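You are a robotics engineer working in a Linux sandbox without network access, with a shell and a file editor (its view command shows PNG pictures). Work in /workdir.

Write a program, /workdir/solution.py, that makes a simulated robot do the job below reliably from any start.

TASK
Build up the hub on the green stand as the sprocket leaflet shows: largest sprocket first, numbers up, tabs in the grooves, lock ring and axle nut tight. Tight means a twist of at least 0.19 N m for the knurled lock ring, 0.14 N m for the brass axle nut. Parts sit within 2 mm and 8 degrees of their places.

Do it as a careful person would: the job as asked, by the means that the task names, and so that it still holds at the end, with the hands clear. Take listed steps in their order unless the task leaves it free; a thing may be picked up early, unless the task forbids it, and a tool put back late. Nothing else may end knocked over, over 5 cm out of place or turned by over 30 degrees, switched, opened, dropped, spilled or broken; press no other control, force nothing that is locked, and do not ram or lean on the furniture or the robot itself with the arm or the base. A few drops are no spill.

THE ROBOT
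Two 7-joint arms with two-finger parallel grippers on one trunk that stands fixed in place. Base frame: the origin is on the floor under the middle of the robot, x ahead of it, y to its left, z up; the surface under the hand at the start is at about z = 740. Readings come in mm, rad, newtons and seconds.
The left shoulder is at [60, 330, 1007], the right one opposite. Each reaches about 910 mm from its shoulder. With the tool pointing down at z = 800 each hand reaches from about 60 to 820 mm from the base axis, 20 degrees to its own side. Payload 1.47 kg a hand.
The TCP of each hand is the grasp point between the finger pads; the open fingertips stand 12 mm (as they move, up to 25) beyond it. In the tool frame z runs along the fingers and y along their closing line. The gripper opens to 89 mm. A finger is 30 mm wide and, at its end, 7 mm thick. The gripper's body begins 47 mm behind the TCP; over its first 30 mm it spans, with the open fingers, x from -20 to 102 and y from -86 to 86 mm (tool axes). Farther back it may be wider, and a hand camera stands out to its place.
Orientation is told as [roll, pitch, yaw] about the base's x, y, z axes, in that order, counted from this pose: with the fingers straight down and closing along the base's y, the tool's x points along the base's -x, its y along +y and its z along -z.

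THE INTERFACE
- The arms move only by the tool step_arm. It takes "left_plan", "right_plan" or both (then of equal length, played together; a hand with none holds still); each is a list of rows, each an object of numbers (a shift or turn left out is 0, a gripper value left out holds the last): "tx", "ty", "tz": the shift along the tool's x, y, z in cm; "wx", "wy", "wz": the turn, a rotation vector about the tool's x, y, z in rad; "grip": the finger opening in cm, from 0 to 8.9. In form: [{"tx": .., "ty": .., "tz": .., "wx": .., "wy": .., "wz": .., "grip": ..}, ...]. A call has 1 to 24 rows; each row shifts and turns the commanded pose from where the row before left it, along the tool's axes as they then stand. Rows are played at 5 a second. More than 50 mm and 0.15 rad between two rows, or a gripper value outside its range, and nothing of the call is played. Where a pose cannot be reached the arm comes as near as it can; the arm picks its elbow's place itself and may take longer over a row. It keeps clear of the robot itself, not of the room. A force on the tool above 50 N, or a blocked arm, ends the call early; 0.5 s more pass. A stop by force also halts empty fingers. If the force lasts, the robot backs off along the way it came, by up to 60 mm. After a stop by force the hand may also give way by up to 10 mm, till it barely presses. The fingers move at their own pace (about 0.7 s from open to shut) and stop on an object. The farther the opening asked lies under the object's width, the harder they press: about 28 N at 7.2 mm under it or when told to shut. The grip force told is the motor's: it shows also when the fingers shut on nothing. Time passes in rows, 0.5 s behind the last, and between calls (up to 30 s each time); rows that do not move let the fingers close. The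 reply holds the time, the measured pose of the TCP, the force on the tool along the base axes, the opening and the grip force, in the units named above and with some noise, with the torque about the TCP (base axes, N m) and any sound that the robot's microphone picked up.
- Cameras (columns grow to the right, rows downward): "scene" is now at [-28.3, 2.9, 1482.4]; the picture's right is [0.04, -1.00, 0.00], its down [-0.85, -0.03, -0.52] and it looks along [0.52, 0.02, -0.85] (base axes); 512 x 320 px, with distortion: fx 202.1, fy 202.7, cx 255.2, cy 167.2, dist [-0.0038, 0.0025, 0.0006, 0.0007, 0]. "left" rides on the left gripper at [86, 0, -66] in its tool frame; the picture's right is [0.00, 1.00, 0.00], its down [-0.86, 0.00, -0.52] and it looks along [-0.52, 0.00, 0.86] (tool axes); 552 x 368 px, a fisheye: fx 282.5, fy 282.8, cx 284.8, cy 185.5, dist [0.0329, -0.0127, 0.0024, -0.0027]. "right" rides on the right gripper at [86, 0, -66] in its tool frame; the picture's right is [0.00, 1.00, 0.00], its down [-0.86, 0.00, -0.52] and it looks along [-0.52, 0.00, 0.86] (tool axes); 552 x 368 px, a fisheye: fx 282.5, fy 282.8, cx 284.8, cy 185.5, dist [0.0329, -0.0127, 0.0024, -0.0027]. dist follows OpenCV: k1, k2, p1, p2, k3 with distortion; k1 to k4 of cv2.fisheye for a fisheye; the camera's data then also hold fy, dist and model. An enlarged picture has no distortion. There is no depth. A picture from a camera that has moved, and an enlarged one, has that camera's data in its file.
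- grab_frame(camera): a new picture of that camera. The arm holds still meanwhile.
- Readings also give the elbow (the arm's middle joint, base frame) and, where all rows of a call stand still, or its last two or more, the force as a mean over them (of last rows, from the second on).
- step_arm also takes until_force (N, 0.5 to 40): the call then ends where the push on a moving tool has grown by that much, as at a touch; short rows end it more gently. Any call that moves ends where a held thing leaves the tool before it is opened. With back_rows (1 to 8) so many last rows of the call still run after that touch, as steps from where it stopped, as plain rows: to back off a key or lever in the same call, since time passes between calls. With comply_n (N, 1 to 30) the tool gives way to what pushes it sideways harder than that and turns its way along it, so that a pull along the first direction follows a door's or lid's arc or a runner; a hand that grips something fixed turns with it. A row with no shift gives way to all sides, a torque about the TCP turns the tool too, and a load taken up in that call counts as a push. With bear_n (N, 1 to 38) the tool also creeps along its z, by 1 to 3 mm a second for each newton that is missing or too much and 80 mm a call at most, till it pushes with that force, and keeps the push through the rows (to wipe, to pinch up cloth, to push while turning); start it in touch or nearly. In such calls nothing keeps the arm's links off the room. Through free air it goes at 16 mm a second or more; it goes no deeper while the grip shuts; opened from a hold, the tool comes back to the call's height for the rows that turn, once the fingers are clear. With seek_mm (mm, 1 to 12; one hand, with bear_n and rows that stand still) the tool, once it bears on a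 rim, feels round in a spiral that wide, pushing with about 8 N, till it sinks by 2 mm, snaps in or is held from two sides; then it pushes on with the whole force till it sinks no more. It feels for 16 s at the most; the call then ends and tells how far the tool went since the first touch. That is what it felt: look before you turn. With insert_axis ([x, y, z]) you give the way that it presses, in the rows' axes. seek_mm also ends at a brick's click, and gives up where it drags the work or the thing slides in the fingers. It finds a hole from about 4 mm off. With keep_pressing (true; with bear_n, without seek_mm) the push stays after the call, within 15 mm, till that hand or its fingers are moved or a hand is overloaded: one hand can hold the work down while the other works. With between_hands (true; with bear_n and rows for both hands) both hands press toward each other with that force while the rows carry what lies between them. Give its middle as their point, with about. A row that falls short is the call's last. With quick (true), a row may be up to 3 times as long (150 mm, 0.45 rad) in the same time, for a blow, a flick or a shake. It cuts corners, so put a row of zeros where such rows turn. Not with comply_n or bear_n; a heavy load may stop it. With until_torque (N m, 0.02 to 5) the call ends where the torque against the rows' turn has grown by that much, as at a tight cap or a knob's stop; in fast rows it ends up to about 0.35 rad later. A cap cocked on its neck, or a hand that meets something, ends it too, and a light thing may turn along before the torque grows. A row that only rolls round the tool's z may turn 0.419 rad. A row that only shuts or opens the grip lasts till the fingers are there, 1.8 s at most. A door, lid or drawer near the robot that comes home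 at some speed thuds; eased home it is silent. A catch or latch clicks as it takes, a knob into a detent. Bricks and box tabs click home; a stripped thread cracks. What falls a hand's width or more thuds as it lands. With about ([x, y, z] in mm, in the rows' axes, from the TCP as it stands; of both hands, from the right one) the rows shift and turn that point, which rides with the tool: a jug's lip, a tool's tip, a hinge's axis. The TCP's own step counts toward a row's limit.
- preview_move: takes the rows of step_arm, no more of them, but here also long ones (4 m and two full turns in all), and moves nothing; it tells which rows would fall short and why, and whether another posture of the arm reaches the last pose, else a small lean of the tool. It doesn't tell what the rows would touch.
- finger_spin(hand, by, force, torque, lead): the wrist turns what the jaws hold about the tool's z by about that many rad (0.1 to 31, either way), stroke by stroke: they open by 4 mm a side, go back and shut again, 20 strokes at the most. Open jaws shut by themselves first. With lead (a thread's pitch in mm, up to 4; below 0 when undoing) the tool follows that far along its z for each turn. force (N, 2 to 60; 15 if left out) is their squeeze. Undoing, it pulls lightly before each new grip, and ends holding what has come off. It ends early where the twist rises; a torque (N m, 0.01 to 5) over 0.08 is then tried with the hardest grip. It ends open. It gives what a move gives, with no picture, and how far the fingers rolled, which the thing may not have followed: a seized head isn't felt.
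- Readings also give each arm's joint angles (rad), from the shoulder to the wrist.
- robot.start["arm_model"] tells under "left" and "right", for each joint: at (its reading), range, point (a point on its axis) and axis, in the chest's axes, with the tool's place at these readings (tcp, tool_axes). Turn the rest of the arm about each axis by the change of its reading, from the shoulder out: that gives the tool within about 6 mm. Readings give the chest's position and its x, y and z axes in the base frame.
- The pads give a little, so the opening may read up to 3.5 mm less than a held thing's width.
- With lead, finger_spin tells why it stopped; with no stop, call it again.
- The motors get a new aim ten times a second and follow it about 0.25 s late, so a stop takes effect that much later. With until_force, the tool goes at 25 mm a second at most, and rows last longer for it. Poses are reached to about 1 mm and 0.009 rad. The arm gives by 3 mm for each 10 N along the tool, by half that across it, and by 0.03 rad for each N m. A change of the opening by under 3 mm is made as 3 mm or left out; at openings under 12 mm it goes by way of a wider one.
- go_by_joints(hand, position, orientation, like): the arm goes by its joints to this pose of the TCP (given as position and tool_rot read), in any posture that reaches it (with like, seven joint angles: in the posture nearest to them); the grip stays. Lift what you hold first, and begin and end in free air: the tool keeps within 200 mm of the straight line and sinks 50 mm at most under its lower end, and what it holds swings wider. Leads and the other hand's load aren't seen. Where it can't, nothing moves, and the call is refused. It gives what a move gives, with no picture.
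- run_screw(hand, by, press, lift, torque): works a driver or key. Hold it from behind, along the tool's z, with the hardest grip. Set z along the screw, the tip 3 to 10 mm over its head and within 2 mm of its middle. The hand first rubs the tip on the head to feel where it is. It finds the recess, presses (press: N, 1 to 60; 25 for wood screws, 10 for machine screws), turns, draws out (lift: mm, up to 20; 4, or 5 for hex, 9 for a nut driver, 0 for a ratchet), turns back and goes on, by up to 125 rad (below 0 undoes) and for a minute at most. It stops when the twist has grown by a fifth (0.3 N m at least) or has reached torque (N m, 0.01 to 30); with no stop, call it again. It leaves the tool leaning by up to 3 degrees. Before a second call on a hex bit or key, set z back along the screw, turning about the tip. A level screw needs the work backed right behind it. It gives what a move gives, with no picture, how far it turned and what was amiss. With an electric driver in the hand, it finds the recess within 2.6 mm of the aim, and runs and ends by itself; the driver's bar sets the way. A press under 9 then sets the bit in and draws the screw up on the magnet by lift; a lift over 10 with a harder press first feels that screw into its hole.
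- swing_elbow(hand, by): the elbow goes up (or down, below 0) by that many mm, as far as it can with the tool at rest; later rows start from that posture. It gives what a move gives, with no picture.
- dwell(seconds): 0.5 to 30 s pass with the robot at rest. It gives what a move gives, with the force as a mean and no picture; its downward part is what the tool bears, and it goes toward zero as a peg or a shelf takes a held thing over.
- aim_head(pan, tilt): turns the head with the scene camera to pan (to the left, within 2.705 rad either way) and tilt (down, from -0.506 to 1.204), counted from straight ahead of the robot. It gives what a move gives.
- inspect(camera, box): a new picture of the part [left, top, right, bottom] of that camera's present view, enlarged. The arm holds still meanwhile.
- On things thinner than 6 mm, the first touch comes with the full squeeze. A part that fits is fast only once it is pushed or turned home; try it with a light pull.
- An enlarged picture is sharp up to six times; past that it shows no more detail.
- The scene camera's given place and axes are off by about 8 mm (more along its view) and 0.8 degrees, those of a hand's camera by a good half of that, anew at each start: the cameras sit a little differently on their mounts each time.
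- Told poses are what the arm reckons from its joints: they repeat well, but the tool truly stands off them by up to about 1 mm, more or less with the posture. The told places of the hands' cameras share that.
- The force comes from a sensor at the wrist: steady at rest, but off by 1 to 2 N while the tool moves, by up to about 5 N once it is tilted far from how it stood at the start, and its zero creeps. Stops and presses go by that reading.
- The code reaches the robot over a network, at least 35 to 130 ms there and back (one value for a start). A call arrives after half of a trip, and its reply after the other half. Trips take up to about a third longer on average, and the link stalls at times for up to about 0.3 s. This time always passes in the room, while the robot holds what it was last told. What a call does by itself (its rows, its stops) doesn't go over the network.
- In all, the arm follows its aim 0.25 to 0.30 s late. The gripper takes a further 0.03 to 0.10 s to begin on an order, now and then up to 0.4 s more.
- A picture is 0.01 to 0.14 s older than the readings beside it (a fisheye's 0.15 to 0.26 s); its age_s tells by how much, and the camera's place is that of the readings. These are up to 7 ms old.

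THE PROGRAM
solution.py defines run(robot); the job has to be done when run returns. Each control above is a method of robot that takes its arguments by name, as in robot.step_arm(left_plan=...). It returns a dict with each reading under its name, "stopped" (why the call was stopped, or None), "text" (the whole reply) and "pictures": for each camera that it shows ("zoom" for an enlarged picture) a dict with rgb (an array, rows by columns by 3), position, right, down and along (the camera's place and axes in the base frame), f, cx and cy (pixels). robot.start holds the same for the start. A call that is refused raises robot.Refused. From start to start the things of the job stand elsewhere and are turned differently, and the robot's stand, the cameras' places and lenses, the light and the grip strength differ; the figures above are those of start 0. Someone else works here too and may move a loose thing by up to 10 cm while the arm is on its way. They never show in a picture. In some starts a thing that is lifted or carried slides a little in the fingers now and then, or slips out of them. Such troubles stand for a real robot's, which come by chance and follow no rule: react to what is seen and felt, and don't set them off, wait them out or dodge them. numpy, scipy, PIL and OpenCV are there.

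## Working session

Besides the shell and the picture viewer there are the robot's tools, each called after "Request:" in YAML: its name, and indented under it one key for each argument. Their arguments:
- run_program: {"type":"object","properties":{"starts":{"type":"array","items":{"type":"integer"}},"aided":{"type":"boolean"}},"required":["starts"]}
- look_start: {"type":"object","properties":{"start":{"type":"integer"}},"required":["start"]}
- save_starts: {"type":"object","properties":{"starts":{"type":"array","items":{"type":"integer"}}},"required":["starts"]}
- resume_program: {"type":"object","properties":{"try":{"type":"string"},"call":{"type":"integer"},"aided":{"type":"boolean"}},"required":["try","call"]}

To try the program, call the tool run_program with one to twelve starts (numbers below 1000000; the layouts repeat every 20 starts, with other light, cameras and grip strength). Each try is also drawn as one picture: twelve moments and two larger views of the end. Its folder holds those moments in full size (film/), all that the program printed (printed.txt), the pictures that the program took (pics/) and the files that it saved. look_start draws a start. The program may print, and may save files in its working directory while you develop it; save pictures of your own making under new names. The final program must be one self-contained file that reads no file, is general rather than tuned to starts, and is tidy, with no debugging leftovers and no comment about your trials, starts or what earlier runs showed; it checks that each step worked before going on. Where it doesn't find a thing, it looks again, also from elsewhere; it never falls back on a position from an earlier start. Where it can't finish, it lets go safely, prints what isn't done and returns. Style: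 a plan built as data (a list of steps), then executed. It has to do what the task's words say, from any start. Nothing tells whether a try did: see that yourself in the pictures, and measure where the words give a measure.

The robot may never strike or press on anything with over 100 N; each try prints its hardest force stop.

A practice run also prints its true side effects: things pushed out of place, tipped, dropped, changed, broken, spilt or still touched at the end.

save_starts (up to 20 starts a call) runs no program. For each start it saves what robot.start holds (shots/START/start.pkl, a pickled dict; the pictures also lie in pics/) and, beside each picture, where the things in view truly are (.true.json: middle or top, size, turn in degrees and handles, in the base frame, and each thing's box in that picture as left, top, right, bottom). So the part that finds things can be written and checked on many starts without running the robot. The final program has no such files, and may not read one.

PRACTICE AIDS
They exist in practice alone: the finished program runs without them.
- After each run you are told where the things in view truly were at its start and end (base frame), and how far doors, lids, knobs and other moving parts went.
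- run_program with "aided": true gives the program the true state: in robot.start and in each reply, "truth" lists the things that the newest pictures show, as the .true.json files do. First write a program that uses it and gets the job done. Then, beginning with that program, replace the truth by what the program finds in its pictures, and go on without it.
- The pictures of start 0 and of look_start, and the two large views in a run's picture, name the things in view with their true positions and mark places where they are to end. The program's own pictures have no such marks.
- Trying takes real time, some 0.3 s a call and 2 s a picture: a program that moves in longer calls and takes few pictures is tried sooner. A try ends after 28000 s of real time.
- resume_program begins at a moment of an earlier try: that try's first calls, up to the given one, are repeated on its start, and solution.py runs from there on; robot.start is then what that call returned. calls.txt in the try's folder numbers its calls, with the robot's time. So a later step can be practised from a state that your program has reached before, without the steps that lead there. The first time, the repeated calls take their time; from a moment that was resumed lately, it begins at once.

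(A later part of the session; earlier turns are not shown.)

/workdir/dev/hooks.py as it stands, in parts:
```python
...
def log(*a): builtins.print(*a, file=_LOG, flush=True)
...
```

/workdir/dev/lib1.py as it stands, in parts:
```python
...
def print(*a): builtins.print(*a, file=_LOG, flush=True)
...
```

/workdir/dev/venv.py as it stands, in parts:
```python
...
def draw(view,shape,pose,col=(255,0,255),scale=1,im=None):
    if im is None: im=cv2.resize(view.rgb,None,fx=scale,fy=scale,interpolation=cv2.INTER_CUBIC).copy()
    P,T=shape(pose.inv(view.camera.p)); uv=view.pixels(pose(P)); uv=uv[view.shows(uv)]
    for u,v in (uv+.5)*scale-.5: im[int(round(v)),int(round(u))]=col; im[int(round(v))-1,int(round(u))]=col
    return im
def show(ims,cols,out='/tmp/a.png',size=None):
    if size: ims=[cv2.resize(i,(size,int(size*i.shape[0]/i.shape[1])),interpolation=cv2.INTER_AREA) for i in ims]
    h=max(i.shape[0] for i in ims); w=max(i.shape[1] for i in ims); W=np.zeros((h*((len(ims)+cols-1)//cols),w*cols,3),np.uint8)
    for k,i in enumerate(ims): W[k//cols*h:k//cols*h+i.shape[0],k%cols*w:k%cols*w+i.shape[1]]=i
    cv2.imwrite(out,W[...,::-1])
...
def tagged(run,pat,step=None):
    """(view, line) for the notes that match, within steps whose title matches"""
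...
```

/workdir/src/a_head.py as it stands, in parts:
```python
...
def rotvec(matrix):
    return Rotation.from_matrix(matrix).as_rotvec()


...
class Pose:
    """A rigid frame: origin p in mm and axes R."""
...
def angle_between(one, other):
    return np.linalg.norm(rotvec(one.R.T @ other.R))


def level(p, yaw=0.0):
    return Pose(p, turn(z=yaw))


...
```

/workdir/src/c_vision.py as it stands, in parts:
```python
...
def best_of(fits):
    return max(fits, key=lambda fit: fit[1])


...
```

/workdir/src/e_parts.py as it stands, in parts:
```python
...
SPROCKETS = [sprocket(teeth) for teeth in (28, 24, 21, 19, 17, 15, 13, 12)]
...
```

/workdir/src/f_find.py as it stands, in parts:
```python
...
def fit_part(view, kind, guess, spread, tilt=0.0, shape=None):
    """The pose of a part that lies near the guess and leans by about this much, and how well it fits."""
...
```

```bash
cd /workdir; grep -h "\* again\|\* closed\|EXP" runs/056_start0/log.txt | cut -c6-110; grep "head error" runs/056_start*/log.txt | cut -c1-90; cat > /tmp/h.py <<'E'
exec(open('/workdir/dev/venv.py').read())
ims=[]
for run in ('056_start4','056_start0'):
    for v,l in tagged(run,'held'): ims.append(v.rgb); print(run,l)
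show(ims,4,size=400)
E
python3 /tmp/h.py
```

```text
again [395.03 140.3  763.18] 0.0 0.0 0.76 0.84
closed 0.39 0.3 [ 0.  -0.3  0.1]
again [428.8  206.58 751.31] 0.33 0.01 0.69 0.88
again [428.66 206.79 751.32] 0.33 0.0 0.75 0.78
closed 1.38 -10.1 [ 0.2  1.6 11.6]
again [425.62 205.28 751.45] 0.45 0.0 0.77 0.81
closed 1.85 -5.0 [-0.3  0.3  1.6]
again [424.2  201.02 751.39] 0.44 0.01 0.74 0.77
closed 0.72 0.3 [-0.2  0.1  5.4]
again [413.32 208.52 751.61] 0.75 0.0 0.68 0.77
closed 0.58 -4.0 [0.1 0.9 5.3]
again [418.05 205.37 751.46] 0.88 0.01 0.77 0.78
closed -0.25 0.3 [ 0.  -0.4  5.1]
EXP 17-tooth sprocket 0.16 [0.3 0.3 0.3]
again [418.17 205.63 750.78] 0.87 0.0 0.81 0.88
closed 0.52 0.3 [1.1 1.7 4.5]
EXP 17-tooth sprocket 0.16 [0.3 0.3 0.3]
again [418.58 205.23 750.61] 0.88 0.0 0.8 0.86
closed 1.09 0.3 [-1.2 -3.5  9.7]
EXP 17-tooth sprocket 0.16 [0.3 0.3 0.3]
again [422.92 211.76 750.51] 0.9 0.01 0.9 0.89
closed 1.78 -3.4 [0.8 0.  3.3]
again [415.7  215.23 758.72] 0.74 0.2 0.8 0.86
closed -0.0 -2.9 [0.2 0.3 0.8]
again [407.03 214.29 759.15] 0.66 0.22 0.61 0.86
closed -0.27 -2.4 [-0.1  0.3  0.7]
again [404.34 205.53 758.48] 0.89 0.22 0.65 0.85
closed -0.22 -3.4 [-0.4  0.   0.9]
EXP 17-tooth sprocket 1.12 [-3.4 -3.4 -3.4]
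again [407.58 205.26 758.23] 0.86 0.2 0.83 0.86
closed -0.26 -7.7 [0.1 0.3 0.5]
again [408.21 197.9  751.85] 1.04 0.01 0.86 0.85
closed 2.02 -8.2 [-0.2  1.6  2.3]
again [414.46 194.76 751.01] 1.05 0.0 0.64 0.82
closed 0.59 0.3 [-0.3 -0.7  6. ]
again [433.58 204.42 752.02] 0.86 0.01 0.74 0.79
closed -0.02 -2.9 [ 1.  -0.9  4.9]
again [430.31 207.99 751.41] 0.71 0.0 0.79 0.82
closed 0.19 0.3 [-0.1  0.8  4.6]
EXP 17-tooth sprocket 0.16 [0.3 0.3 0.3]
runs/056_start0/log.txt:   * hub [435.1  -40.33 874.25] 0.0 head error [-3.1  -0.67 -0.  ]
runs/056_start4/log.txt:   * hub [534.88  59.43 874.48] 0.0 head error [-10.88   0.57  -0.
056_start4    * held [-0.74  0.52  3.52] [-3.96  5.42 -0.21] 0.53
056_start4    * held [ 0.99 -0.27  1.87] [ 4.26  1.08 -0.16] 0.87
056_start4    * held [-0.65  0.42  1.77] [-0.41 25.28  2.23] 0.44
056_start4    * held [0.37 0.29 2.72] [-1.14  1.37 -2.96] 0.38
056_start4    * held [-4.74  1.02  4.78] [-5.49 18.27 -5.32] 0.33
056_start0    * held [-0.58 -0.73  0.97] [ 0.04  0.13 -0.08] 0.87
056_start0    * held [0.27 1.68 0.58] [-0.06  0.21  0.1 ] 0.9
056_start0    * held [ 0.44 -0.18  0.24] [ 0.12  0.11 -0.22] 0.89
056_start0    * held [-1.43 -0.76  4.66] [-0.51 15.95  2.14] 0.32
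056_start0    * held [-0.11 -0.74  4.55] [-1.23 13.55  3.16] 0.39
056_start0    * held [-4.82  2.11 -3.33] [-0.01 17.18 -0.07] 0.19
056_start0    * held [ 0.18 -1.39  0.41] [-0.14  0.13 -0.15] 0.85
```

View /tmp/a.png

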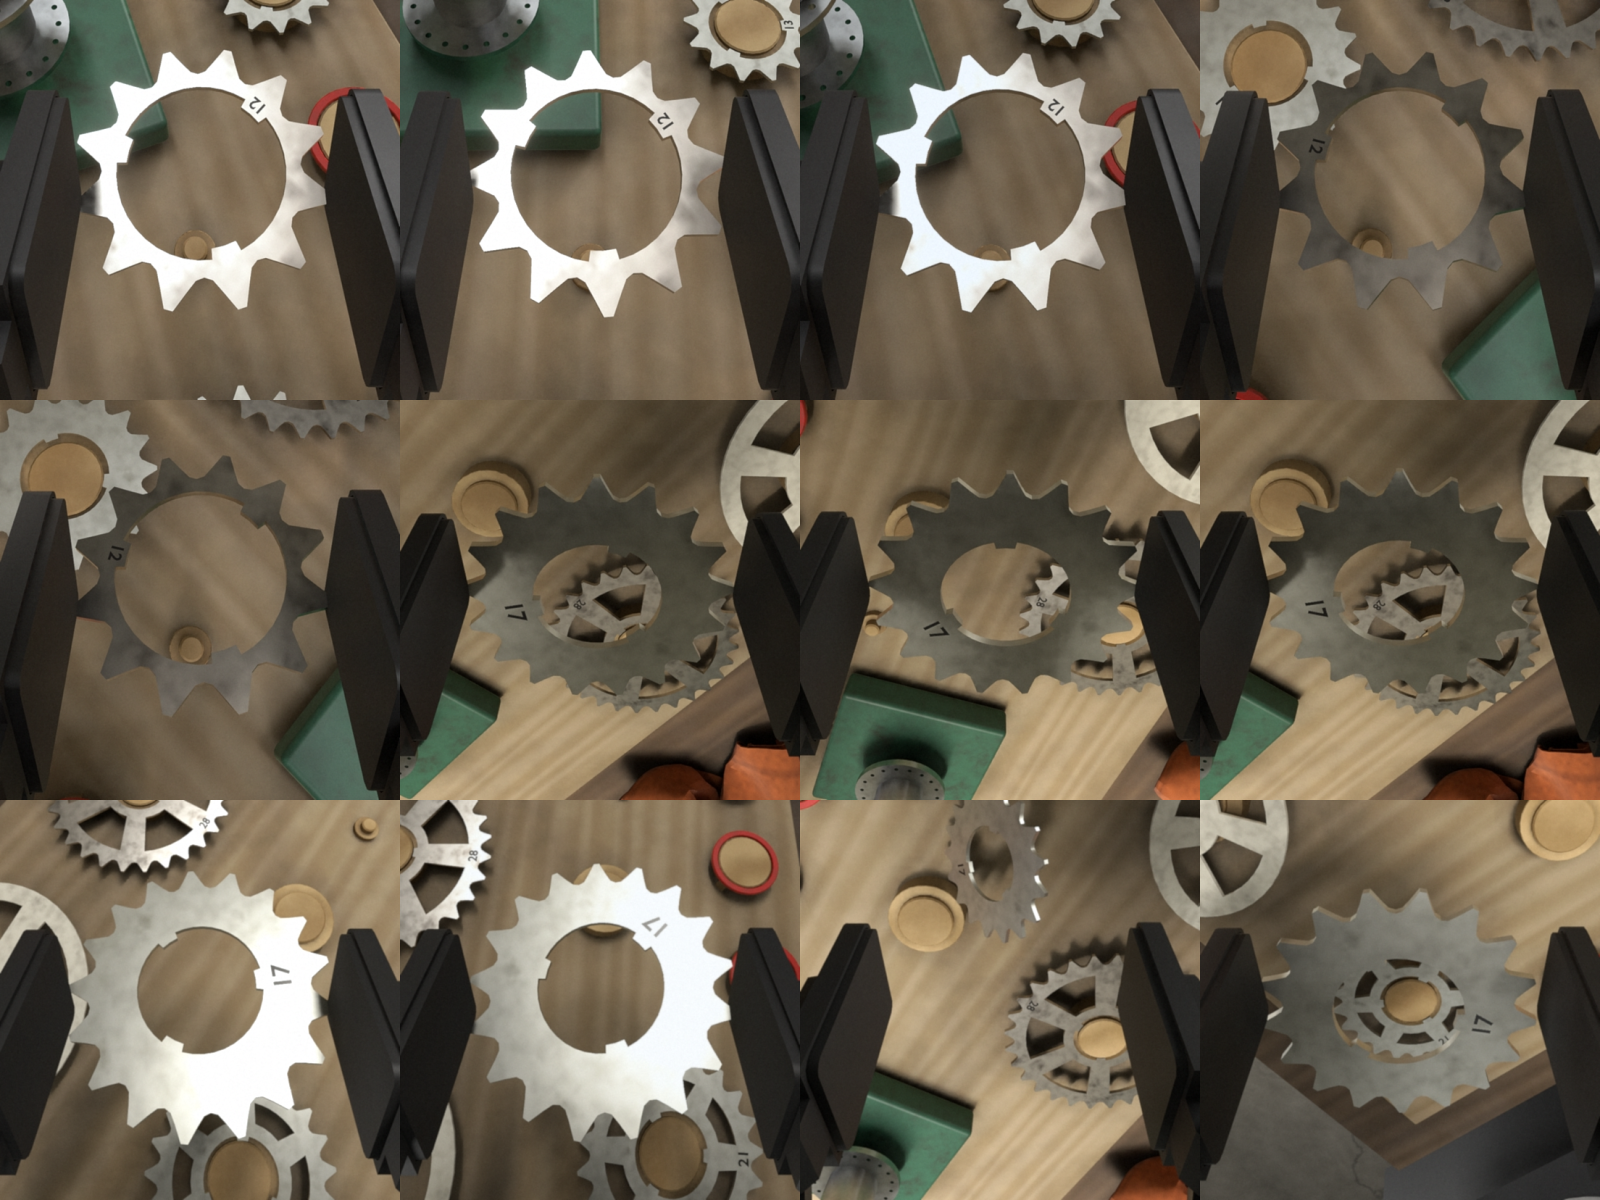

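```bash
cd /workdir; grep -B5 -A2 "closed -0.25\|closed 0.52\|closed 0.19\|closed 1.85\|closed 0.72" runs/056_start0/log.txt | cut -c1-190; echo; grep -B8 "EXP 17 {} held 0" runs/048_start0/log.txt | head -19 | cut -c1-190; grep LAID runs/048_start0/log.txt
```

```text
#91 t=161.9 step l n=4 {'until_force': 8} p[436.1, 198.9, 793.1] r[0.003, 0.157, 2.548] F[0.0, 0.2, 0.3] T[-0.03, 0.0, -0.01] w=78.7 gf=0.1 q7=-0.328  
   * again [425.62 205.28 751.45] 0.45 0.0 0.77 0.81
#93 t=163.7 step l n=3 {'until_force': 8} p[436.3, 197.9, 782.2] r[0.003, 0.157, 2.548] F[-0.2, 0.2, 0.5] T[-0.02, -0.02, -0.01] w=78.7 gf=0.1 q7=-0.272  
#94 t=166.1 step l n=8 {'until_force': 3} p[435.9, 198.4, 769.2] r[0.0, 0.162, 2.546] F[-1.0, 0.5, 1.4] T[-0.08, -0.01, -0.06] w=79.2 gf=0.2 q7=-0.171 STOP 8 (left): F 
#95 t=168.1 step l n=3  p[438.2, 197.8, 772.4] r[0.005, 0.166, 2.545] F[-0.3, 0.3, 1.6] T[0.0, -0.01, -0.01] w=67.5 gf=0.1 q7=-0.202 STOP 3 (left): the held thing left the tool; the commande
   * closed 1.85 -5.0 [-0.3  0.3  1.6]
   * TROUBLE the fingers did not close on the 17-tooth sprocket as they should
#96 t=169.4 step l n=3  p[436.9, 197.4, 772.2] r[0.004, 0.171, 2.545] F[-2.4, -1.0, -0.3] T[-0.07, -0.02, 0.02] w=75.2 gf=0.0 q7=-0.204  
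--
#104 t=192.4 step l n=4 {'until_force': 8} p[437.0, 201.6, 793.8] r[0.005, 0.168, -3.053] F[-0.3, 0.2, 0.7] T[-0.04, -0.03, -0.01] w=78.7 gf=0.1 q7=0.794  
   * again [424.2  201.02 751.39] 0.44 0.01 0.74 0.77
#106 t=194.1 step l n=3 {'until_force': 8} p[436.3, 201.5, 782.0] r[0.003, 0.159, -3.055] F[-0.3, 0.2, 0.4] T[-0.04, -0.03, -0.01] w=78.7 gf=0.1 q7=0.902  
#107 t=196.3 step l n=8 {'until_force': 3} p[437.1, 202.1, 768.0] r[0.003, 0.159, -3.055] F[0.0, 0.1, 0.1] T[-0.02, -0.01, -0.01] w=78.7 gf=0.1 q7=1.012  
#108 t=198.2 step l n=3  p[436.9, 201.9, 769.5] r[0.0, 0.157, -3.058] F[-0.2, 0.1, 5.4] T[-0.01, 0.11, -0.03] w=72.8 gf=27.3 q7=0.995  
   * closed 0.72 0.3 [-0.2  0.1  5.4]
#109 t=199.8 step l n=5 {'until_force': 12} p[436.2, 202.5, 778.0] r[0.0, 0.159, -3.058] F[0.1, 0.2, -0.3] T[-0.03, 0.01, -0.01] w=72.8 gf=27.2 q7=0.93  
#110 t=200.9 step l n=4  p[436.7, 202.4, 832.2] r[0.002, 0.161, -3.051] F[0.0, 0.3, 0.1] T[-0.04, 0.01, 0.0] w=64.3 gf=0.0 q7=0.29 STOP 3 (left): the held thing left the tool; the commanded 
--
#136 t=267.0 step r n=4 {'until_force': 8} p[410.5, 214.2, 791.6] r[0.0, 0.157, -0.86] F[0.5, 0.4, -0.1] T[-0.08, 0.08, 0.02] w=78.7 gf=0.1 q7=-0.974  
   * again [418.05 205.37 751.46] 0.88 0.01 0.77 0.78
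#138 t=268.6 step r n=3 {'until_force': 8} p[410.4, 214.6, 781.7] r[0.0, 0.157, -0.86] F[0.4, 0.5, 0.1] T[-0.09, 0.05, 0.02] w=78.7 gf=0.0 q7=-0.96  
#139 t=270.7 step r n=8 {'until_force': 3} p[410.2, 214.4, 767.1] r[0.0, 0.157, -0.869] F[0.5, 0.5, 0.4] T[-0.06, 0.05, 0.03] w=78.7 gf=0.1 q7=-0.948  
#140 t=272.6 step r n=3  p[410.3, 215.0, 769.5] r[0.0, 0.155, -0.868] F[0.0, -0.4, 5.1] T[-0.17, 0.1, 0.03] w=72.8 gf=27.0 q7=-0.948  
   * closed -0.25 0.3 [ 0.  -0.4  5.1]
#141 t=274.2 step r n=5 {'until_force': 12} p[409.9, 214.7, 777.6] r[0.0, 0.157, -0.869] F[0.3, 0.6, -0.6] T[-0.09, 0.06, 0.02] w=72.8 gf=26.6 q7=-0.949  
#142 t=275.5 step r n=4  p[409.9, 214.7, 832.5] r[0.0, 0.157, -0.869] F[0.5, 0.6, -0.7] T[-0.1, 0.09, 0.02] w=72.8 gf=26.4 q7=-0.967  
--
#158 t=317.2 step r n=4 {'until_force': 8} p[414.1, 216.8, 791.9] r[0.0, 0.164, -1.218] F[0.1, 0.6, 0.1] T[-0.1, 0.02, 0.03] w=78.7 gf=0.0 q7=-0.616  
   * again [418.17 205.63 750.78] 0.87 0.0 0.81 0.88
#160 t=318.9 step r n=3 {'until_force': 8} p[414.2, 216.9, 780.4] r[-0.002, 0.159, -1.223] F[0.0, 0.7, 0.1] T[-0.12, 0.01, 0.02] w=78.7 gf=0.0 q7=-0.595  
#161 t=320.9 step r n=7 {'until_force': 3} p[414.1, 217.1, 767.2] r[-0.002, 0.159, -1.225] F[0.2, 0.1, 0.7] T[-0.08, 0.0, 0.0] w=78.7 gf=0.0 q7=-0.592  
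#162 t=322.7 step r n=3  p[414.5, 217.8, 769.4] r[0.0, 0.159, -1.225] F[1.1, 1.7, 4.5] T[-0.19, 0.05, 0.02] w=72.8 gf=27.3 q7=-0.592  
   * closed 0.52 0.3 [1.1 1.7 4.5]
#163 t=324.3 step r n=5 {'until_force': 12} p[414.3, 216.9, 777.1] r[0.0, 0.159, -1.225] F[0.5, 0.4, -0.3] T[-0.07, 0.07, 0.02] w=72.8 gf=27.2 q7=-0.593  
#164 t=325.7 step r n=4  p[413.6, 217.1, 832.1] r[0.0, 0.159, -1.225] F[0.1, 0.5, -0.2] T[-0.09, 0.02, 0.02] w=72.8 gf=27.1 q7=-0.614  
--
#371 t=814.6 step l n=4 {'until_force': 8} p[440.3, 199.7, 793.5] r[0.003, 0.16, 2.456] F[-0.2, 0.1, 0.3] T[0.01, -0.02, 0.0] w=78.7 gf=0.0 q7=-0.503  
   * again [430.31 207.99 751.41] 0.71 0.0 0.79 0.82
#373 t=816.3 step l n=3 {'until_force': 8} p[439.6, 200.8, 781.4] r[0.003, 0.16, 2.456] F[0.0, 0.3, 0.3] T[-0.03, 0.01, -0.02] w=78.7 gf=0.0 q7=-0.494  
#374 t=818.4 step l n=8 {'until_force': 3} p[440.0, 200.6, 767.5] r[0.003, 0.16, 2.454] F[-0.6, -0.1, 1.4] T[0.01, -0.02, 0.0] w=78.7 gf=0.4 q7=-0.476  
#375 t=819.8 step l n=3  p[440.2, 200.5, 769.6] r[0.0, 0.161, 2.457] F[-0.1, 0.8, 4.6] T[0.06, 0.11, -0.01] w=72.8 gf=27.6 q7=-0.463  
   * closed 0.19 0.3 [-0.1  0.8  4.6]
#376 t=821.4 step l n=5 {'until_force': 12} p[440.3, 200.1, 777.1] r[0.0, 0.161, 2.456] F[0.0, 0.2, -0.3] T[-0.01, 0.0, -0.01] w=72.8 gf=27.1 q7=-0.473  
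#377 t=822.7 step l n=4  p[439.4, 200.5, 832.3] r[0.0, 0.16, 2.458] F[-0.3, 0.2, -0.1] T[-0.01, -0.04, 0.0] w=72.8 gf=27.1 q7=-0.517  

#88 t=126.3 step r n=7  p[552.7, -67.8, 787.7] r[0.0, 0.157, -2.908] F[0.1, 0.2, -0.4] T[-0.04, 0.0, 0.01] w=70.1 gf=0.0 q7=0.672  
#89 t=127.8 step r n=4  p[552.3, -67.9, 793.9] r[0.0, 0.157, -2.908] F[0.5, 0.3, -0.1] T[-0.06, 0.06, 0.0] w=78.1 gf=0.1 q7=0.661  
   * EXP 17 {'inset': -3} held 0 [-2.07  0.5   0.   -1.01 -1.3   2.5   2.7   4.7  -0.95 -2.4   0.  ]
#90 t=129.2 step r n=4  p[549.4, -68.2, 792.6] r[0.0, 0.157, -2.908] F[0.5, 0.3, 0.2] T[-0.06, 0.07, 0.01] w=78.1 gf=0.1 q7=0.667  
#92 t=130.7 step r n=3  p[547.2, -70.0, 774.5] r[0.002, 0.162, -2.936] F[0.6, 0.0, -0.1] T[-0.01, 0.08, 0.01] w=78.1 gf=0.2 q7=0.73  
#93 t=132.7 step r n=7 {'until_force': 2.5} p[548.0, -69.6, 767.8] r[0.0, 0.162, -2.936] F[0.2, 0.1, 0.4] T[-0.06, 0.04, 0.01] w=78.1 gf=0.0 q7=0.738 STOP 7 (right): F 
#94 t=134.9 step r n=3  p[547.8, -69.4, 771.2] r[0.009, 0.164, -2.937] F[-0.2, 0.9, 1.5] T[-0.1, 0.04, -0.01] w=70.4 gf=0.5 q7=0.745 STOP 3 (right): the held thing left the tool; the command
#95 t=136.5 step r n=4  p[548.5, -69.7, 776.6] r[0.009, 0.165, -2.937] F[0.1, 0.4, -0.3] T[-0.07, 0.0, 0.0] w=78.4 gf=0.0 q7=0.735  
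   * EXP 17 {} held 0 [-1.86  0.4   0.   -0.48 -2.1   0.5   3.4   1.5  -0.9 ]
--
#153 t=221.7 step r n=3  p[542.6, -77.1, 771.6] r[-0.009, 0.211, -2.822] F[0.2, -0.4, 1.8] T[-0.06, 0.08, 0.02] w=70.4 gf=0.2 q7=0.564 STOP 3 (right): the held thing left the tool; the comma
#154 t=223.3 step r n=4  p[542.5, -76.8, 777.1] r[-0.009, 0.211, -2.822] F[0.2, 0.5, -0.1] T[-0.1, 0.02, 0.01] w=78.4 gf=0.2 q7=0.555  
   * EXP 17 {'pitch': 0.21} held 0 [-2.32  0.3   0.   -0.99 -2.1   0.2   3.8   1.8  -0.27]
#155 t=224.6 step r n=4  p[542.4, -75.7, 792.2] r[0.0, 0.159, -2.821] F[0.4, 0.6, 0.0] T[-0.11, 0.06, 0.0] w=78.4 gf=0.0 q7=0.499  
#157 t=225.9 step r n=3  p[539.0, -71.7, 773.9] r[0.0, 0.161, -2.772] F[0.3, 0.5, 0.0] T[-0.11, 0.05, 0.0] w=78.4 gf=0.1 q7=0.487  
#158 t=227.9 step r n=6 {'until_force': 2.5} p[539.3, -71.2, 767.2] r[0.0, 0.161, -2.772] F[0.5, 0.3, 0.3] T[-0.06, 0.06, 0.01] w=78.4 gf=0.5 q7=0.496 STOP 6 (right): F 
#159 t=230.0 step r n=3  p[538.0, -68.3, 771.2] r[-0.009, 0.161, -2.77] F[0.5, 0.1, 1.8] T[-0.07, 0.12, 0.02] w=70.4 gf=0.6 q7=0.483 STOP 3 (right): the held thing left the tool; the command
#160 t=231.6 step r n=4  p[537.9, -68.4, 775.7] r[-0.009, 0.161, -2.77] F[0.4, 0.6, -0.2] T[-0.12, 0.05, 0.0] w=78.4 gf=0.1 q7=0.476  
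   * EXP 17 {} held 0 [-2.35  0.3  -0.   -0.32 -2.1   0.6   4.    1.8  -0.18]
   * LAID [ 112.22  -43.89 -123.46] 0.0
```

```bash
cd /workdir; cat > /tmp/h2.py <<'E'
exec(open('/workdir/dev/venv.py').read())
K={k.corners:k for k in SPROCKETS}; ims=[]
for run,kind in (('056_start4',K[12]),('056_start0',K[17])):
    yaws=[];y=None
    for l in open(f'/workdir/runs/{run}/log.txt'):
        if '* again' in l: y=float(l.split(']')[1].split()[0])
        if '* held' in l: yaws.append(y)
    for (v,l),y in zip(tagged(run,'held'),yaws):
        g=min(kind.flat_grasps+kind.low_grasps,key=lambda g:angle_between(v.tool*g.tool.inv,level([0,0,0],y)))
        e=Pose(v.z['P'],(v.tool*g.tool.inv).R); t0=time.time()
        fits=[fit_part(v,kind,e*Pose([0,0,rise]),8,tilt) for rise in (0,-3) for tilt in (0,0.15,0.3)]
        pose,s=best_of(fits); d=e.inv*pose
        print(run,l[-5:],np.array([f[1] for f in fits]),d.p,rotvec(d.R)*57.3,round(time.time()-t0,1))
        ims.append(draw(v,kind.shape,pose))
show(ims,4,size=400)
E
python3 /tmp/h2.py; grep -n "\* \|held thing" runs/051_start7/log.txt | sed -n 18,50p | cut -c1-200
```

```text
056_start4  0.53 [0.86 0.86 0.86 0.86 0.86 0.86] [-2.27 -1.39 -0.64] [  3.95   3.06 115.93] 1.2
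056_start4  0.87 [0.87 0.87 0.87 0.87 0.87 0.87] [-0.82 -1.97  0.06] [-1.69 -0.88  3.82] 1.3
056_start4  0.44 [0.85 0.86 0.85 0.85 0.86 0.85] [-1.82 -1.17 -0.29] [  2.69   0.31 115.91] 1.5
056_start4  0.38 [0.82 0.83 0.35 0.82 0.83 0.83] [ 2.27 -1.14 -1.14] [  6.     5.11 114.17] 1.4
056_start4  0.33 [0.82 0.84 0.41 0.81 0.84 0.34] [ 1.28 -0.73 -0.12] [  7.64   4.85 116.1 ] 1.4
056_start0  0.87 [0.87 0.79 0.21 0.87 0.34 0.25] [-0.8  -0.29 -1.06] [ 0.41 -0.05  0.36] 1.5
056_start0 ] 0.9 [0.9  0.38 0.28 0.89 0.9  0.29] [ 1.64 -0.53 -0.54] [ 0.21 -0.18  0.2 ] 0.9
056_start0  0.89 [0.88 0.46 0.28 0.88 0.3  0.23] [-0.09  0.5  -0.17] [0.17 0.05 0.07] 0.9
056_start0  0.32 [0.89 0.89 0.89 0.89 0.89 0.89] [ 0.31 -3.49 -1.85] [ 6.67  1.   -4.41] 0.9
056_start0  0.39 [0.91 0.91 0.91 0.9  0.91 0.91] [-2.39 -3.13 -1.47] [ 3.36  1.35 -5.11] 1.0
056_start0  0.19 [0.16 0.18 0.16 0.18 0.17 0.23] [ 8.11 -2.61 -3.06] [-4.86 16.87  5.67] 0.9
056_start0  0.85 [0.85 0.35 0.2  0.85 0.4  0.2 ] [ 1.41  0.04 -0.41] [-0.08  0.15 -0.02] 1.3
38:   * again [ 417.31 -235.74  762.94] -0.0 0.0 0.68 0.9
42:   * closed -0.29 0.44 [-0.4 -0.4  0. ]
45:   * LAY 12-tooth sprocket [  90.23    8.42 -123.3 ] 
53:   * look 12-tooth sprocket [527.74  19.99 751.46] 0.96 0.0 0.94
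55:   * grasp left 0.96 [-10.12   0.    22.09] 3.48 
57:   * again [527.65  20.1  751.03] 0.96 0.0 0.86 0.85
61:   * closed 1.39 -2.56 [-0.7  2.2  4.3]
65:   * held [ 1.18 -0.39  2.95] [-0.25  1.21 -0.73] 0.46
66:   * hub [0.67 0.75 0.34] 0.81
70:   * TROUBLE the 12-tooth sprocket slipped out
73:   * seat 12-tooth sprocket [ 0.37 -1.89 37.37] 11.16 113.72 0.92
75:   * seat 12-tooth sprocket [ 0.27 -2.16 38.05] 10.67 113.88 0.89
77:   * grasp left 1.64 [-14.36  -0.    18.19] 12.89 
79:   * again [435.71   8.3  876.68] 1.99 0.19 0.71 0.75
83:   * closed 0.14 0.84 [-0.7  0.8 -0.1]
87:   * held [-6.15 -0.09  1.39] [-0.5   2.76  0.59] 0.35
88:   * TROUBLE the 12-tooth sprocket is not seen in the fingers
91:   * held [-4.97  0.02  0.32] [-0.74  3.61 -0.09] 0.33
92:   * TROUBLE the 12-tooth sprocket is not seen in the fingers
94:   * TROUBLE there is no free place for the 12-tooth sprocket
96:   * TROUBLE there is no free place for the 12-tooth sprocket
98:   * TROUBLE there is no free place for the 12-tooth sprocket
100:   * TROUBLE there is no free place for the 12-tooth sprocket
102:   * TROUBLE there is no free place for the 12-tooth sprocket
104:   * TROUBLE there is no free place for the 12-tooth sprocket
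106:   * TROUBLE there is no free place for the 12-tooth sprocket
108:   * TROUBLE there is no free place for the 12-tooth sprocket
110:   * TROUBLE there is no free place for the 12-tooth sprocket
112:   * TROUBLE there is no free place for the 12-tooth sprocket
114:   * TROUBLE there is no free place for the 12-tooth sprocket
116:   * GIVING UP the 12-tooth sprocket did not get home
```

```bash
cd /workdir; sed -n 62,72p runs/051_start7/log.txt | cut -c1-210; grep -B3 "slipped out$" runs/056_start0/log.txt runs/051_start0/log.txt | cut -c24-220 | head -48; grep -h "\* held" runs/03[34]*/log.txt runs/04[0-3]*/log.txt | awk '{print $NF}' | sort -n | head -30 | tr '\n' ' '
```

```text
#74 t=109.4 step l n=5 {'until_force': 12} p[534.2, 29.5, 782.9] r[-0.001, 0.951, 0.958] F[-0.1, 1.0, -0.1] T[-0.05, 0.01, 0.07] w=50.2 gf=16.9 q7=-2.421  
#75 t=110.8 step l n=4  p[534.3, 30.1, 837.2] r[-0.001, 0.951, 0.958] F[-0.1, 0.7, -0.7] T[-0.08, 0.04, 0.06] w=50.2 gf=17.1 q7=-2.363  
#77 t=114.5 step l n=15  p[447.3, 10.8, 946.7] r[0.002, 0.949, -0.002] F[-0.4, 0.4, -0.4] T[0.03, 0.0, 0.06] w=50.2 gf=16.5 q7=-2.536  
   * held [ 1.18 -0.39  2.95] [-0.25  1.21 -0.73] 0.46
   * hub [0.67 0.75 0.34] 0.81
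#80 t=116.9 step l n=7  p[450.5, 10.7, 915.6] r[-0.028, 0.932, -0.035] F[-0.6, 0.7, -0.8] T[0.0, 0.03, 0.09] w=50.2 gf=16.7 q7=-2.594  
#81 t=122.3 step l n=24 {'until_force': 1.2} p[450.5, 10.7, 906.6] r[-0.028, 0.932, -0.035] F[-0.5, 0.8, -0.7] T[-0.01, 0.04, 0.11] w=50.2 gf=16.7 q7=-2.602  
#82 t=125.7 step l n=24 {'until_force': 1.2} p[451.1, 11.6, 901.5] r[-0.023, 0.932, -0.03] F[0.2, 3.1, -0.1] T[0.06, 0.04, 0.04] w=43.3 gf=1.0 q7=-2.606 STOP 14 (left): F 
   * TROUBLE the 12-tooth sprocket slipped out
#83 t=127.1 step l n=3  p[450.5, 10.2, 901.4] r[-0.023, 0.932, -0.021] F[-0.9, 0.6, -1.1] T[0.0, 0.07, 0.09] w=51.3 gf=0.0 q7=-2.601  
#84 t=130.1 step l n=12 {'until_force': 12} p[450.7, 10.6, 957.9] r[-0.023, 0.932, -0.021] F[-0.8, 0.6, -0.7] T[0.0, 0.03, 0.08] w=51.3 gf=0.1 q7=-2.527  
-#192 t=392.9 step r n=6  p[411.5, 214.9, 816.5] r[0.0, 0.161, -0.862] F[0.7, 0.2, -0.6] T[-0.03, 0.11, 0.03] w=72.8 gf=27.7 q7=-0.991  
-#193 t=398.3 step r n=24 {'until_force': 3} p[411.7, 215.4, 781.1] r[0.0, 0.161, -0.862] F[0.3, -0.1, -0.4] T[-0.01, 0.05, 0.01] w=72.8 gf=27.4 q7=-0.976  
-#194 t=399.8 step r n=9 {'until_force': 3} p[411.9, 215.5, 773.2] r[0.002, 0.161, -0.871] F[-0.2, -0.5, 1.6] T[-0.03, -0.01, 0.0] w=64.8 gf=0.1 q7=-0.965 STOP 6 (right): the held thing left the to
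:   * TROUBLE the 17-tooth sprocket slipped out

-#256 t=544.7 step l n=3  p[408.4, 223.6, 777.8] r[0.225, 0.93, 1.908] F[-0.1, 0.3, 0.7] T[0.05, 0.02, 0.01] w=70.1 gf=16.3 q7=-2.604  
-   * closed -0.27 -2.4 [-0.1  0.3  0.7]
-#257 t=545.7 step l n=5 {'until_force': 12} p[408.6, 223.6, 784.4] r[0.223, 0.93, 1.906] F[-0.3, 0.1, 0.5] T[0.07, -0.02, 0.03] w=63.2 gf=0.0 q7=-2.585 STOP 4 (left): the held thing left the tool;
:   * TROUBLE the 17-tooth sprocket slipped out

-#278 t=594.1 step l n=8  p[406.2, 212.7, 829.5] r[0.169, 0.686, 1.761] F[-0.2, -0.1, -0.1] T[0.06, -0.01, 0.01] w=69.1 gf=16.6 q7=-2.189  
-#279 t=599.5 step l n=24 {'until_force': 3} p[407.4, 212.8, 795.0] r[0.169, 0.686, 1.761] F[-0.2, -0.1, -0.1] T[0.06, -0.02, 0.01] w=69.1 gf=16.3 q7=-2.304  
-#280 t=601.2 step l n=9 {'until_force': 3} p[407.2, 212.8, 784.7] r[0.169, 0.686, 1.761] F[-0.3, 0.0, 0.8] T[0.08, -0.03, 0.02] w=62.1 gf=0.1 q7=-2.339 STOP 7 (left): the held thing left the tool;
:   * TROUBLE the 17-tooth sprocket slipped out

-#348 t=770.6 step l n=3  p[445.9, 197.9, 770.8] r[-0.002, 0.16, 2.604] F[1.0, -0.9, 4.9] T[0.07, 0.04, 0.0] w=69.6 gf=17.0 q7=-0.204  
-   * closed -0.02 -2.9 [ 1.  -0.9  4.9]
-#349 t=771.5 step l n=5 {'until_force': 12} p[444.6, 197.5, 773.8] r[-0.002, 0.158, 2.604] F[0.8, -0.4, 2.6] T[0.01, 0.01, -0.01] w=62.4 gf=0.6 q7=-0.209 STOP 3 (left): the held thing left the too
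:   * TROUBLE the 17-tooth sprocket slipped out

-#133 t=239.6 step l n=3  p[556.7, 16.9, 775.1] r[-0.004, 0.955, 1.892] F[-0.3, 1.7, 5.1] T[0.0, 0.09, -0.05] w=44.8 gf=16.3 q7=-2.487  
-   * closed 1.44 -2.2 [-0.3  1.7  5.1]
-#134 t=240.9 step l n=5 {'until_force': 12} p[555.5, 15.4, 780.7] r[0.0, 0.953, 1.895] F[-0.1, 0.2, 0.5] T[0.04, 0.01, -0.01] w=34.4 gf=0.1 q7=-2.47 STOP 4 (left): the held thing left the tool; th
:   * TROUBLE the 28-tooth sprocket slipped out

-#150 t=269.5 step l n=3  p[555.9, 14.1, 775.3] r[0.001, 0.956, 1.932] F[-0.5, 0.7, 3.4] T[0.03, 0.04, -0.04] w=45.1 gf=16.6 q7=-2.498  
-   * closed 1.36 -1.9 [-0.5  0.7  3.4]
-#151 t=270.5 step l n=5 {'until_force': 12} p[555.9, 14.2, 780.7] r[0.0, 0.955, 1.932] F[-0.1, 0.0, 0.5] T[0.06, 0.02, 0.0] w=38.4 gf=0.0 q7=-2.485 STOP 4 (left): the held thing left the tool; the
:   * TROUBLE the 28-tooth sprocket slipped out

-#167 t=299.7 step l n=3  p[555.7, 12.7, 775.8] r[0.007, 0.953, 1.995] F[1.0, 1.8, 3.6] T[-0.03, 0.14, -0.08] w=44.5 gf=15.9 q7=-2.508  
-   * closed 1.76 -2.5 [1.  1.8 3.6]
-#168 t=300.6 step l n=5 {'until_force': 12} p[554.1, 12.0, 778.7] r[0.004, 0.951, 1.991] F[0.1, 0.2, 0.6] T[0.04, 0.04, -0.04] w=38.1 gf=0.0 q7=-2.503 STOP 3 (left): the held thing left the tool; 
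:   * TROUBLE the 28-tooth sprocket slipped out

-#287 t=534.2 step l n=3  p[556.8, 13.4, 775.0] r[-0.002, 0.955, 1.988] F[-0.3, 1.3, 4.8] T[-0.01, 0.1, -0.09] w=44.8 gf=16.8 q7=-2.52  
-   * closed 1.49 -2.2 [-0.3  1.3  4.8]
-#288 t=535.3 step l n=5 {'until_force': 12} p[556.2, 12.8, 779.6] r[0.002, 0.953, 1.992] F[-0.1, 0.4, 0.5] T[0.04, 0.04, -0.02] w=38.4 gf=0.0 q7=-2.505 STOP 4 (left): the held thing left the tool;
:   * TROUBLE the 28-tooth sprocket slipped out

-#307 t=573.2 step r n=3  p[556.1, 11.7, 775.2] r[-0.002, 0.948, 2.045] F[0.1, 0.1, 3.9] T[-0.08, 0.07, 0.03] w=44.8 gf=16.8 q7=2.417  
-   * closed 1.31 -2.2 [0.1 0.1 3.9]
-#308 t=574.3 step r n=5 {'until_force': 12} p[556.4, 10.5, 779.8] r[-0.003, 0.948, 2.045] F[0.6, -0.1, -0.1] T[-0.02, 0.03, -0.02] w=38.1 gf=0.0 q7=2.416 STOP 3 (right): the held thing left the to
:   * TROUBLE the 28-tooth sprocket slipped out
0.58 0.59 0.61 0.62 0.62 0.63 0.63 0.65 0.65 0.66 0.66 0.66 0.67 0.67 0.68 0.68 0.68 0.69 0.69 0.69 0.69 0.69 0.69 0.7 0.71 0.72 0.72 0.72 0.73 0.73 
```

```bash
cd /workdir; tail -14 runs/056_start4/log.txt | cut -c1-460; grep -h -B3 "cannot get there" runs/056_start0/log.txt | cut -c1-460; grep -c REFUSED runs/0[34]*/log.txt | grep -v ":0"
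```

```text
#171 t=331.8 step l n=7 {'until_force': 3} p[480.6, 167.6, 778.2] r[0.113, 0.923, -2.281] F[0.6, 0.3, 0.4] T[-0.08, 0.05, -0.03] w=59.2 gf=0.0 q7=-0.824  
#172 t=333.7 step l n=3  p[480.6, 167.2, 779.1] r[0.108, 0.928, -2.286] F[1.1, -1.4, 3.4] T[-0.1, 0.04, 0.0] w=51.2 gf=26.2 q7=-0.824  
   * closed 0.08 -1.56 [ 1.1 -1.4  3.4]
#173 t=335.3 step l n=5 {'until_force': 12} p[480.6, 167.4, 788.0] r[0.105, 0.928, -2.288] F[0.9, 0.3, -0.1] T[-0.05, 0.04, -0.01] w=50.8 gf=26.6 q7=-0.838  
#174 t=336.6 step l n=4  p[480.8, 168.0, 843.5] r[0.105, 0.928, -2.288] F[0.6, 0.3, -0.2] T[-0.05, 0.02, -0.03] w=50.8 gf=26.1 q7=-0.909  
#175 t=342.0 step l n=24  p[481.0, 168.5, 903.7] r[0.108, 0.925, -2.278] F[1.1, 0.4, 0.0] T[-0.08, 0.07, 0.01] w=50.8 gf=26.1 q7=-1.007  
#176 t=343.4 step l n=4  p[480.7, 168.0, 902.8] r[0.108, 0.925, -2.281] F[0.8, 0.1, 0.0] T[-0.04, 0.04, 0.03] w=50.8 gf=26.6 q7=-1.007  
   * held [-4.74  1.02  4.78] [-5.49 18.27 -5.32] 0.33
   * TROUBLE the 12-tooth sprocket is not seen in the fingers
#179 t=355.3 step l n=12 {'until_force': 12} p[480.7, 168.1, 959.5] r[0.11, 0.925, -2.28] F[0.6, 0.2, -0.5] T[-0.01, -0.02, -0.01] w=50.8 gf=26.2 q7=-1.101  
# 180 PREVIEW left hand would fall short: row 5, 6 (row 5: joint 6, 7 at its end (1 is at the shoulder); short by 12.0 mm and 0.419 rad; another posture of the arm reaches the last pose)
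   * UNFOLD left [480.75 235.1  959.48] 1.57 [-1.58 -0.56  2.29  1.9   2.47 -0.92 -1.1 ]
#181 t=358.8 step l n=14 {'until_force': 12} p[480.4, 168.2, 1029.9] r[0.11, 0.925, -2.28] F[0.4, 0.2, -0.3] T[-0.02, -0.02, -0.03] w=50.8 gf=26.2 q7=-1.236  
# 182 go_by_joints REFUSED go_by_joints was refused: it found no way there; nothing moved
#359 t=792.4 step r n=2 {'until_force': 12} p[281.2, -480.5, 1026.8] r[0.003, 0.0, -1.569] F[0.9, -0.1, -0.5] T[-0.02, 0.14, 0.03] w=88.8 gf=0.1 q7=0.695  
#360 t=797.4 go_b r n=0  p[279.6, -479.8, 1019.8] r[0.001, 0.0, -1.571] F[0.7, -0.4, -0.2] T[0.02, 0.11, 0.03] w=88.8 gf=0.1 q7=-1.929  
# 361 PREVIEW right hand would fall short: row 6 (row 6: the arm would meet the other arm; short by 10.0 mm and 0.035 rad; another posture of the arm reaches the last pose)
   * TROUBLE the right arm cannot get there
runs/038_start0/log.txt:9
runs/038_start1/log.txt:9
```

```bash
cd /workdir; grep -B4 -A3 "UNFOLD" runs/056_start4/log.txt | head -24| cut -c1-300; grep -h -A3 "UNFOLD" runs/056_start0/log.txt | grep -v "step\|--" | cut -c1-200; grep -h -B3 REFUSED runs/038_start0/log.txt | head -5 | cut -c1-250; python3 -c "
import pickle;s=pickle.load(open('/workdir/shots/0/start.pkl','rb'));print(s['arm_model']['left']['range'])"; grep -h "UNFOLD" runs/0[34]*/log.txt | cut -c6-120 | tail -20
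```

```text
   * held [-4.74  1.02  4.78] [-5.49 18.27 -5.32] 0.33
   * TROUBLE the 12-tooth sprocket is not seen in the fingers
#179 t=355.3 step l n=12 {'until_force': 12} p[480.7, 168.1, 959.5] r[0.11, 0.925, -2.28] F[0.6, 0.2, -0.5] T[-0.01, -0.02, -0.01] w=50.8 gf=26.2 q7=-1.101  
# 180 PREVIEW left hand would fall short: row 5, 6 (row 5: joint 6, 7 at its end (1 is at the shoulder); short by 12.0 mm and 0.419 rad; another posture of the arm reaches the last pose)
   * UNFOLD left [480.75 235.1  959.48] 1.57 [-1.58 -0.56  2.29  1.9   2.47 -0.92 -1.1 ]
#181 t=358.8 step l n=14 {'until_force': 12} p[480.4, 168.2, 1029.9] r[0.11, 0.925, -2.28] F[0.4, 0.2, -0.3] T[-0.02, -0.02, -0.03] w=50.8 gf=26.2 q7=-1.236  
# 182 go_by_joints REFUSED go_by_joints was refused: it found no way there; nothing moved
   * UNFOLD left [409.35 273.2  959.25] 1.57 [-2.61 -0.3   2.99  1.73  3.08 -1.25 -0.64]
#335 t=735.2 go_b l n=0  p[280.0, 479.9, 1019.5] r[0.0, 0.005, 1.571] F[0.2, 0.2, 0.0] T[0.0, 0.04, 0.0] w=70.1 gf=0.1 q7=-1.923  
   * UNFOLD right [422.79 214.09 834.58] -3.83 [-1.52 -0.29  0.73  2.1  -2.94 -1.26  0.7 ]
#360 t=797.4 go_b r n=0  p[279.6, -479.8, 1019.8] r[0.001, 0.0, -1.571] F[0.7, -0.4, -0.2] T[0.02, 0.11, 0.03] w=88.8 gf=0.1 q7=-1.929  
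# 361 PREVIEW right hand would fall short: row 6 (row 6: the arm would meet the other arm; short by 10.0 mm and 0.035 rad; another posture of the arm reaches the last pose)
# 178 PREVIEW right hand would fall short: row 4, 5, 6, 7 (row 4: joint 3, 5, 7 at its end (1 is at the shoulder); short by 11.0 mm and 0.384 rad; another posture of the arm reaches the last pose)
   * UNFOLD right [450.65 -66.3  940.38] -1.05 [-2.07 -0.95  2.51  0.64  3.08 -1.66 -1.78]
#179 t=344.5 step r n=1 {'until_force': 12} p[466.3, -17.7, 1027.0] r[0.132, 0.546, 2.484] F[0.8, -0.1, -0.1] T[-0.02, 0.08, -0.02] w=53.1 gf=22.8 q7=-1.785  
# 180 go_by_joints REFUSED go_by_joints was refused: it found no way there; nothing moved
--
[[-3.05433, 3.05433], [-2.02458, 2.05949], [-3.05433, 3.05433], [-0.05236, 3.15905], [-3.05433, 3.05433], [-1.65806, 3.10669], [-3.05433, 3.05433]]
UNFOLD right [462.42 235.59 777.41] -1.26 [ 0.44  0.18  0.34  1.84 -0.12  1.19 -1.05]
UNFOLD right [450.65 -66.3  940.38] -1.05 [-2.07 -0.95  2.51  0.64  3.08 -1.66 -1.78]
UNFOLD right [450.65 -66.3  940.38] -1.05 [-2.07 -0.93  2.51  0.66  3.07 -1.65 -1.8 ]
UNFOLD right [450.65 -66.3  940.38] -1.05 [-2.06 -0.92  2.51  0.67  3.07 -1.65 -1.79]
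UNFOLD right [450.65 -66.3  940.38] -1.05 [-2.07 -0.92  2.51  0.65  3.07 -1.66 -1.8 ]
UNFOLD right [450.65 -66.3  940.38] -1.05 [-2.07 -0.92  2.51  0.64  3.06 -1.67 -1.81]
UNFOLD right [450.65 -66.3  940.38] -1.05 [-2.04 -0.88  2.5   0.7   3.06 -1.64 -1.81]
UNFOLD right [450.65 -66.3  940.38] -1.05 [-2.05 -0.87  2.5   0.69  3.06 -1.65 -1.81]
UNFOLD right [450.65 -66.3  940.38] -1.05 [-2.06 -0.88  2.5   0.66  3.06 -1.67 -1.82]
UNFOLD right [450.65 -66.3  940.38] -1.05 [-2.04 -0.86  2.49  0.7   3.05 -1.66 -1.81]
UNFOLD left [364.86  95.1  935.76] 2.1 [-2.21 -0.41  3.01  1.42  3.08 -1.34 -1.41]
UNFOLD left [364.86  95.1  935.76] 2.1 [-2.22 -0.41  3.02  1.32  3.08 -1.43 -1.42]
UNFOLD left [364.86  95.1  935.76] 2.1 [-2.22 -0.42  3.02  1.29  3.08 -1.46 -1.42]
UNFOLD left [364.86  95.1  935.76] 2.1 [-2.22 -0.42  3.02  1.25  3.08 -1.49 -1.43]
UNFOLD left [364.86  95.1  935.76] 2.1 [-2.23 -0.43  3.02  1.21  3.08 -1.52 -1.43]
UNFOLD left [364.86  95.1  935.76] 2.1 [-2.22 -0.44  3.02  1.18  3.07 -1.56 -1.43]
UNFOLD left [364.86  95.1  935.76] 2.1 [-2.23 -0.45  3.02  1.13  3.08 -1.59 -1.44]
UNFOLD left [364.86  95.1  935.76] 2.1 [-2.23 -0.46  3.01  1.08  3.08 -1.62 -1.44]
UNFOLD left [364.86  95.1  935.76] 2.1 [-2.23 -0.47  3.01  1.04  3.08 -1.66 -1.45]
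```

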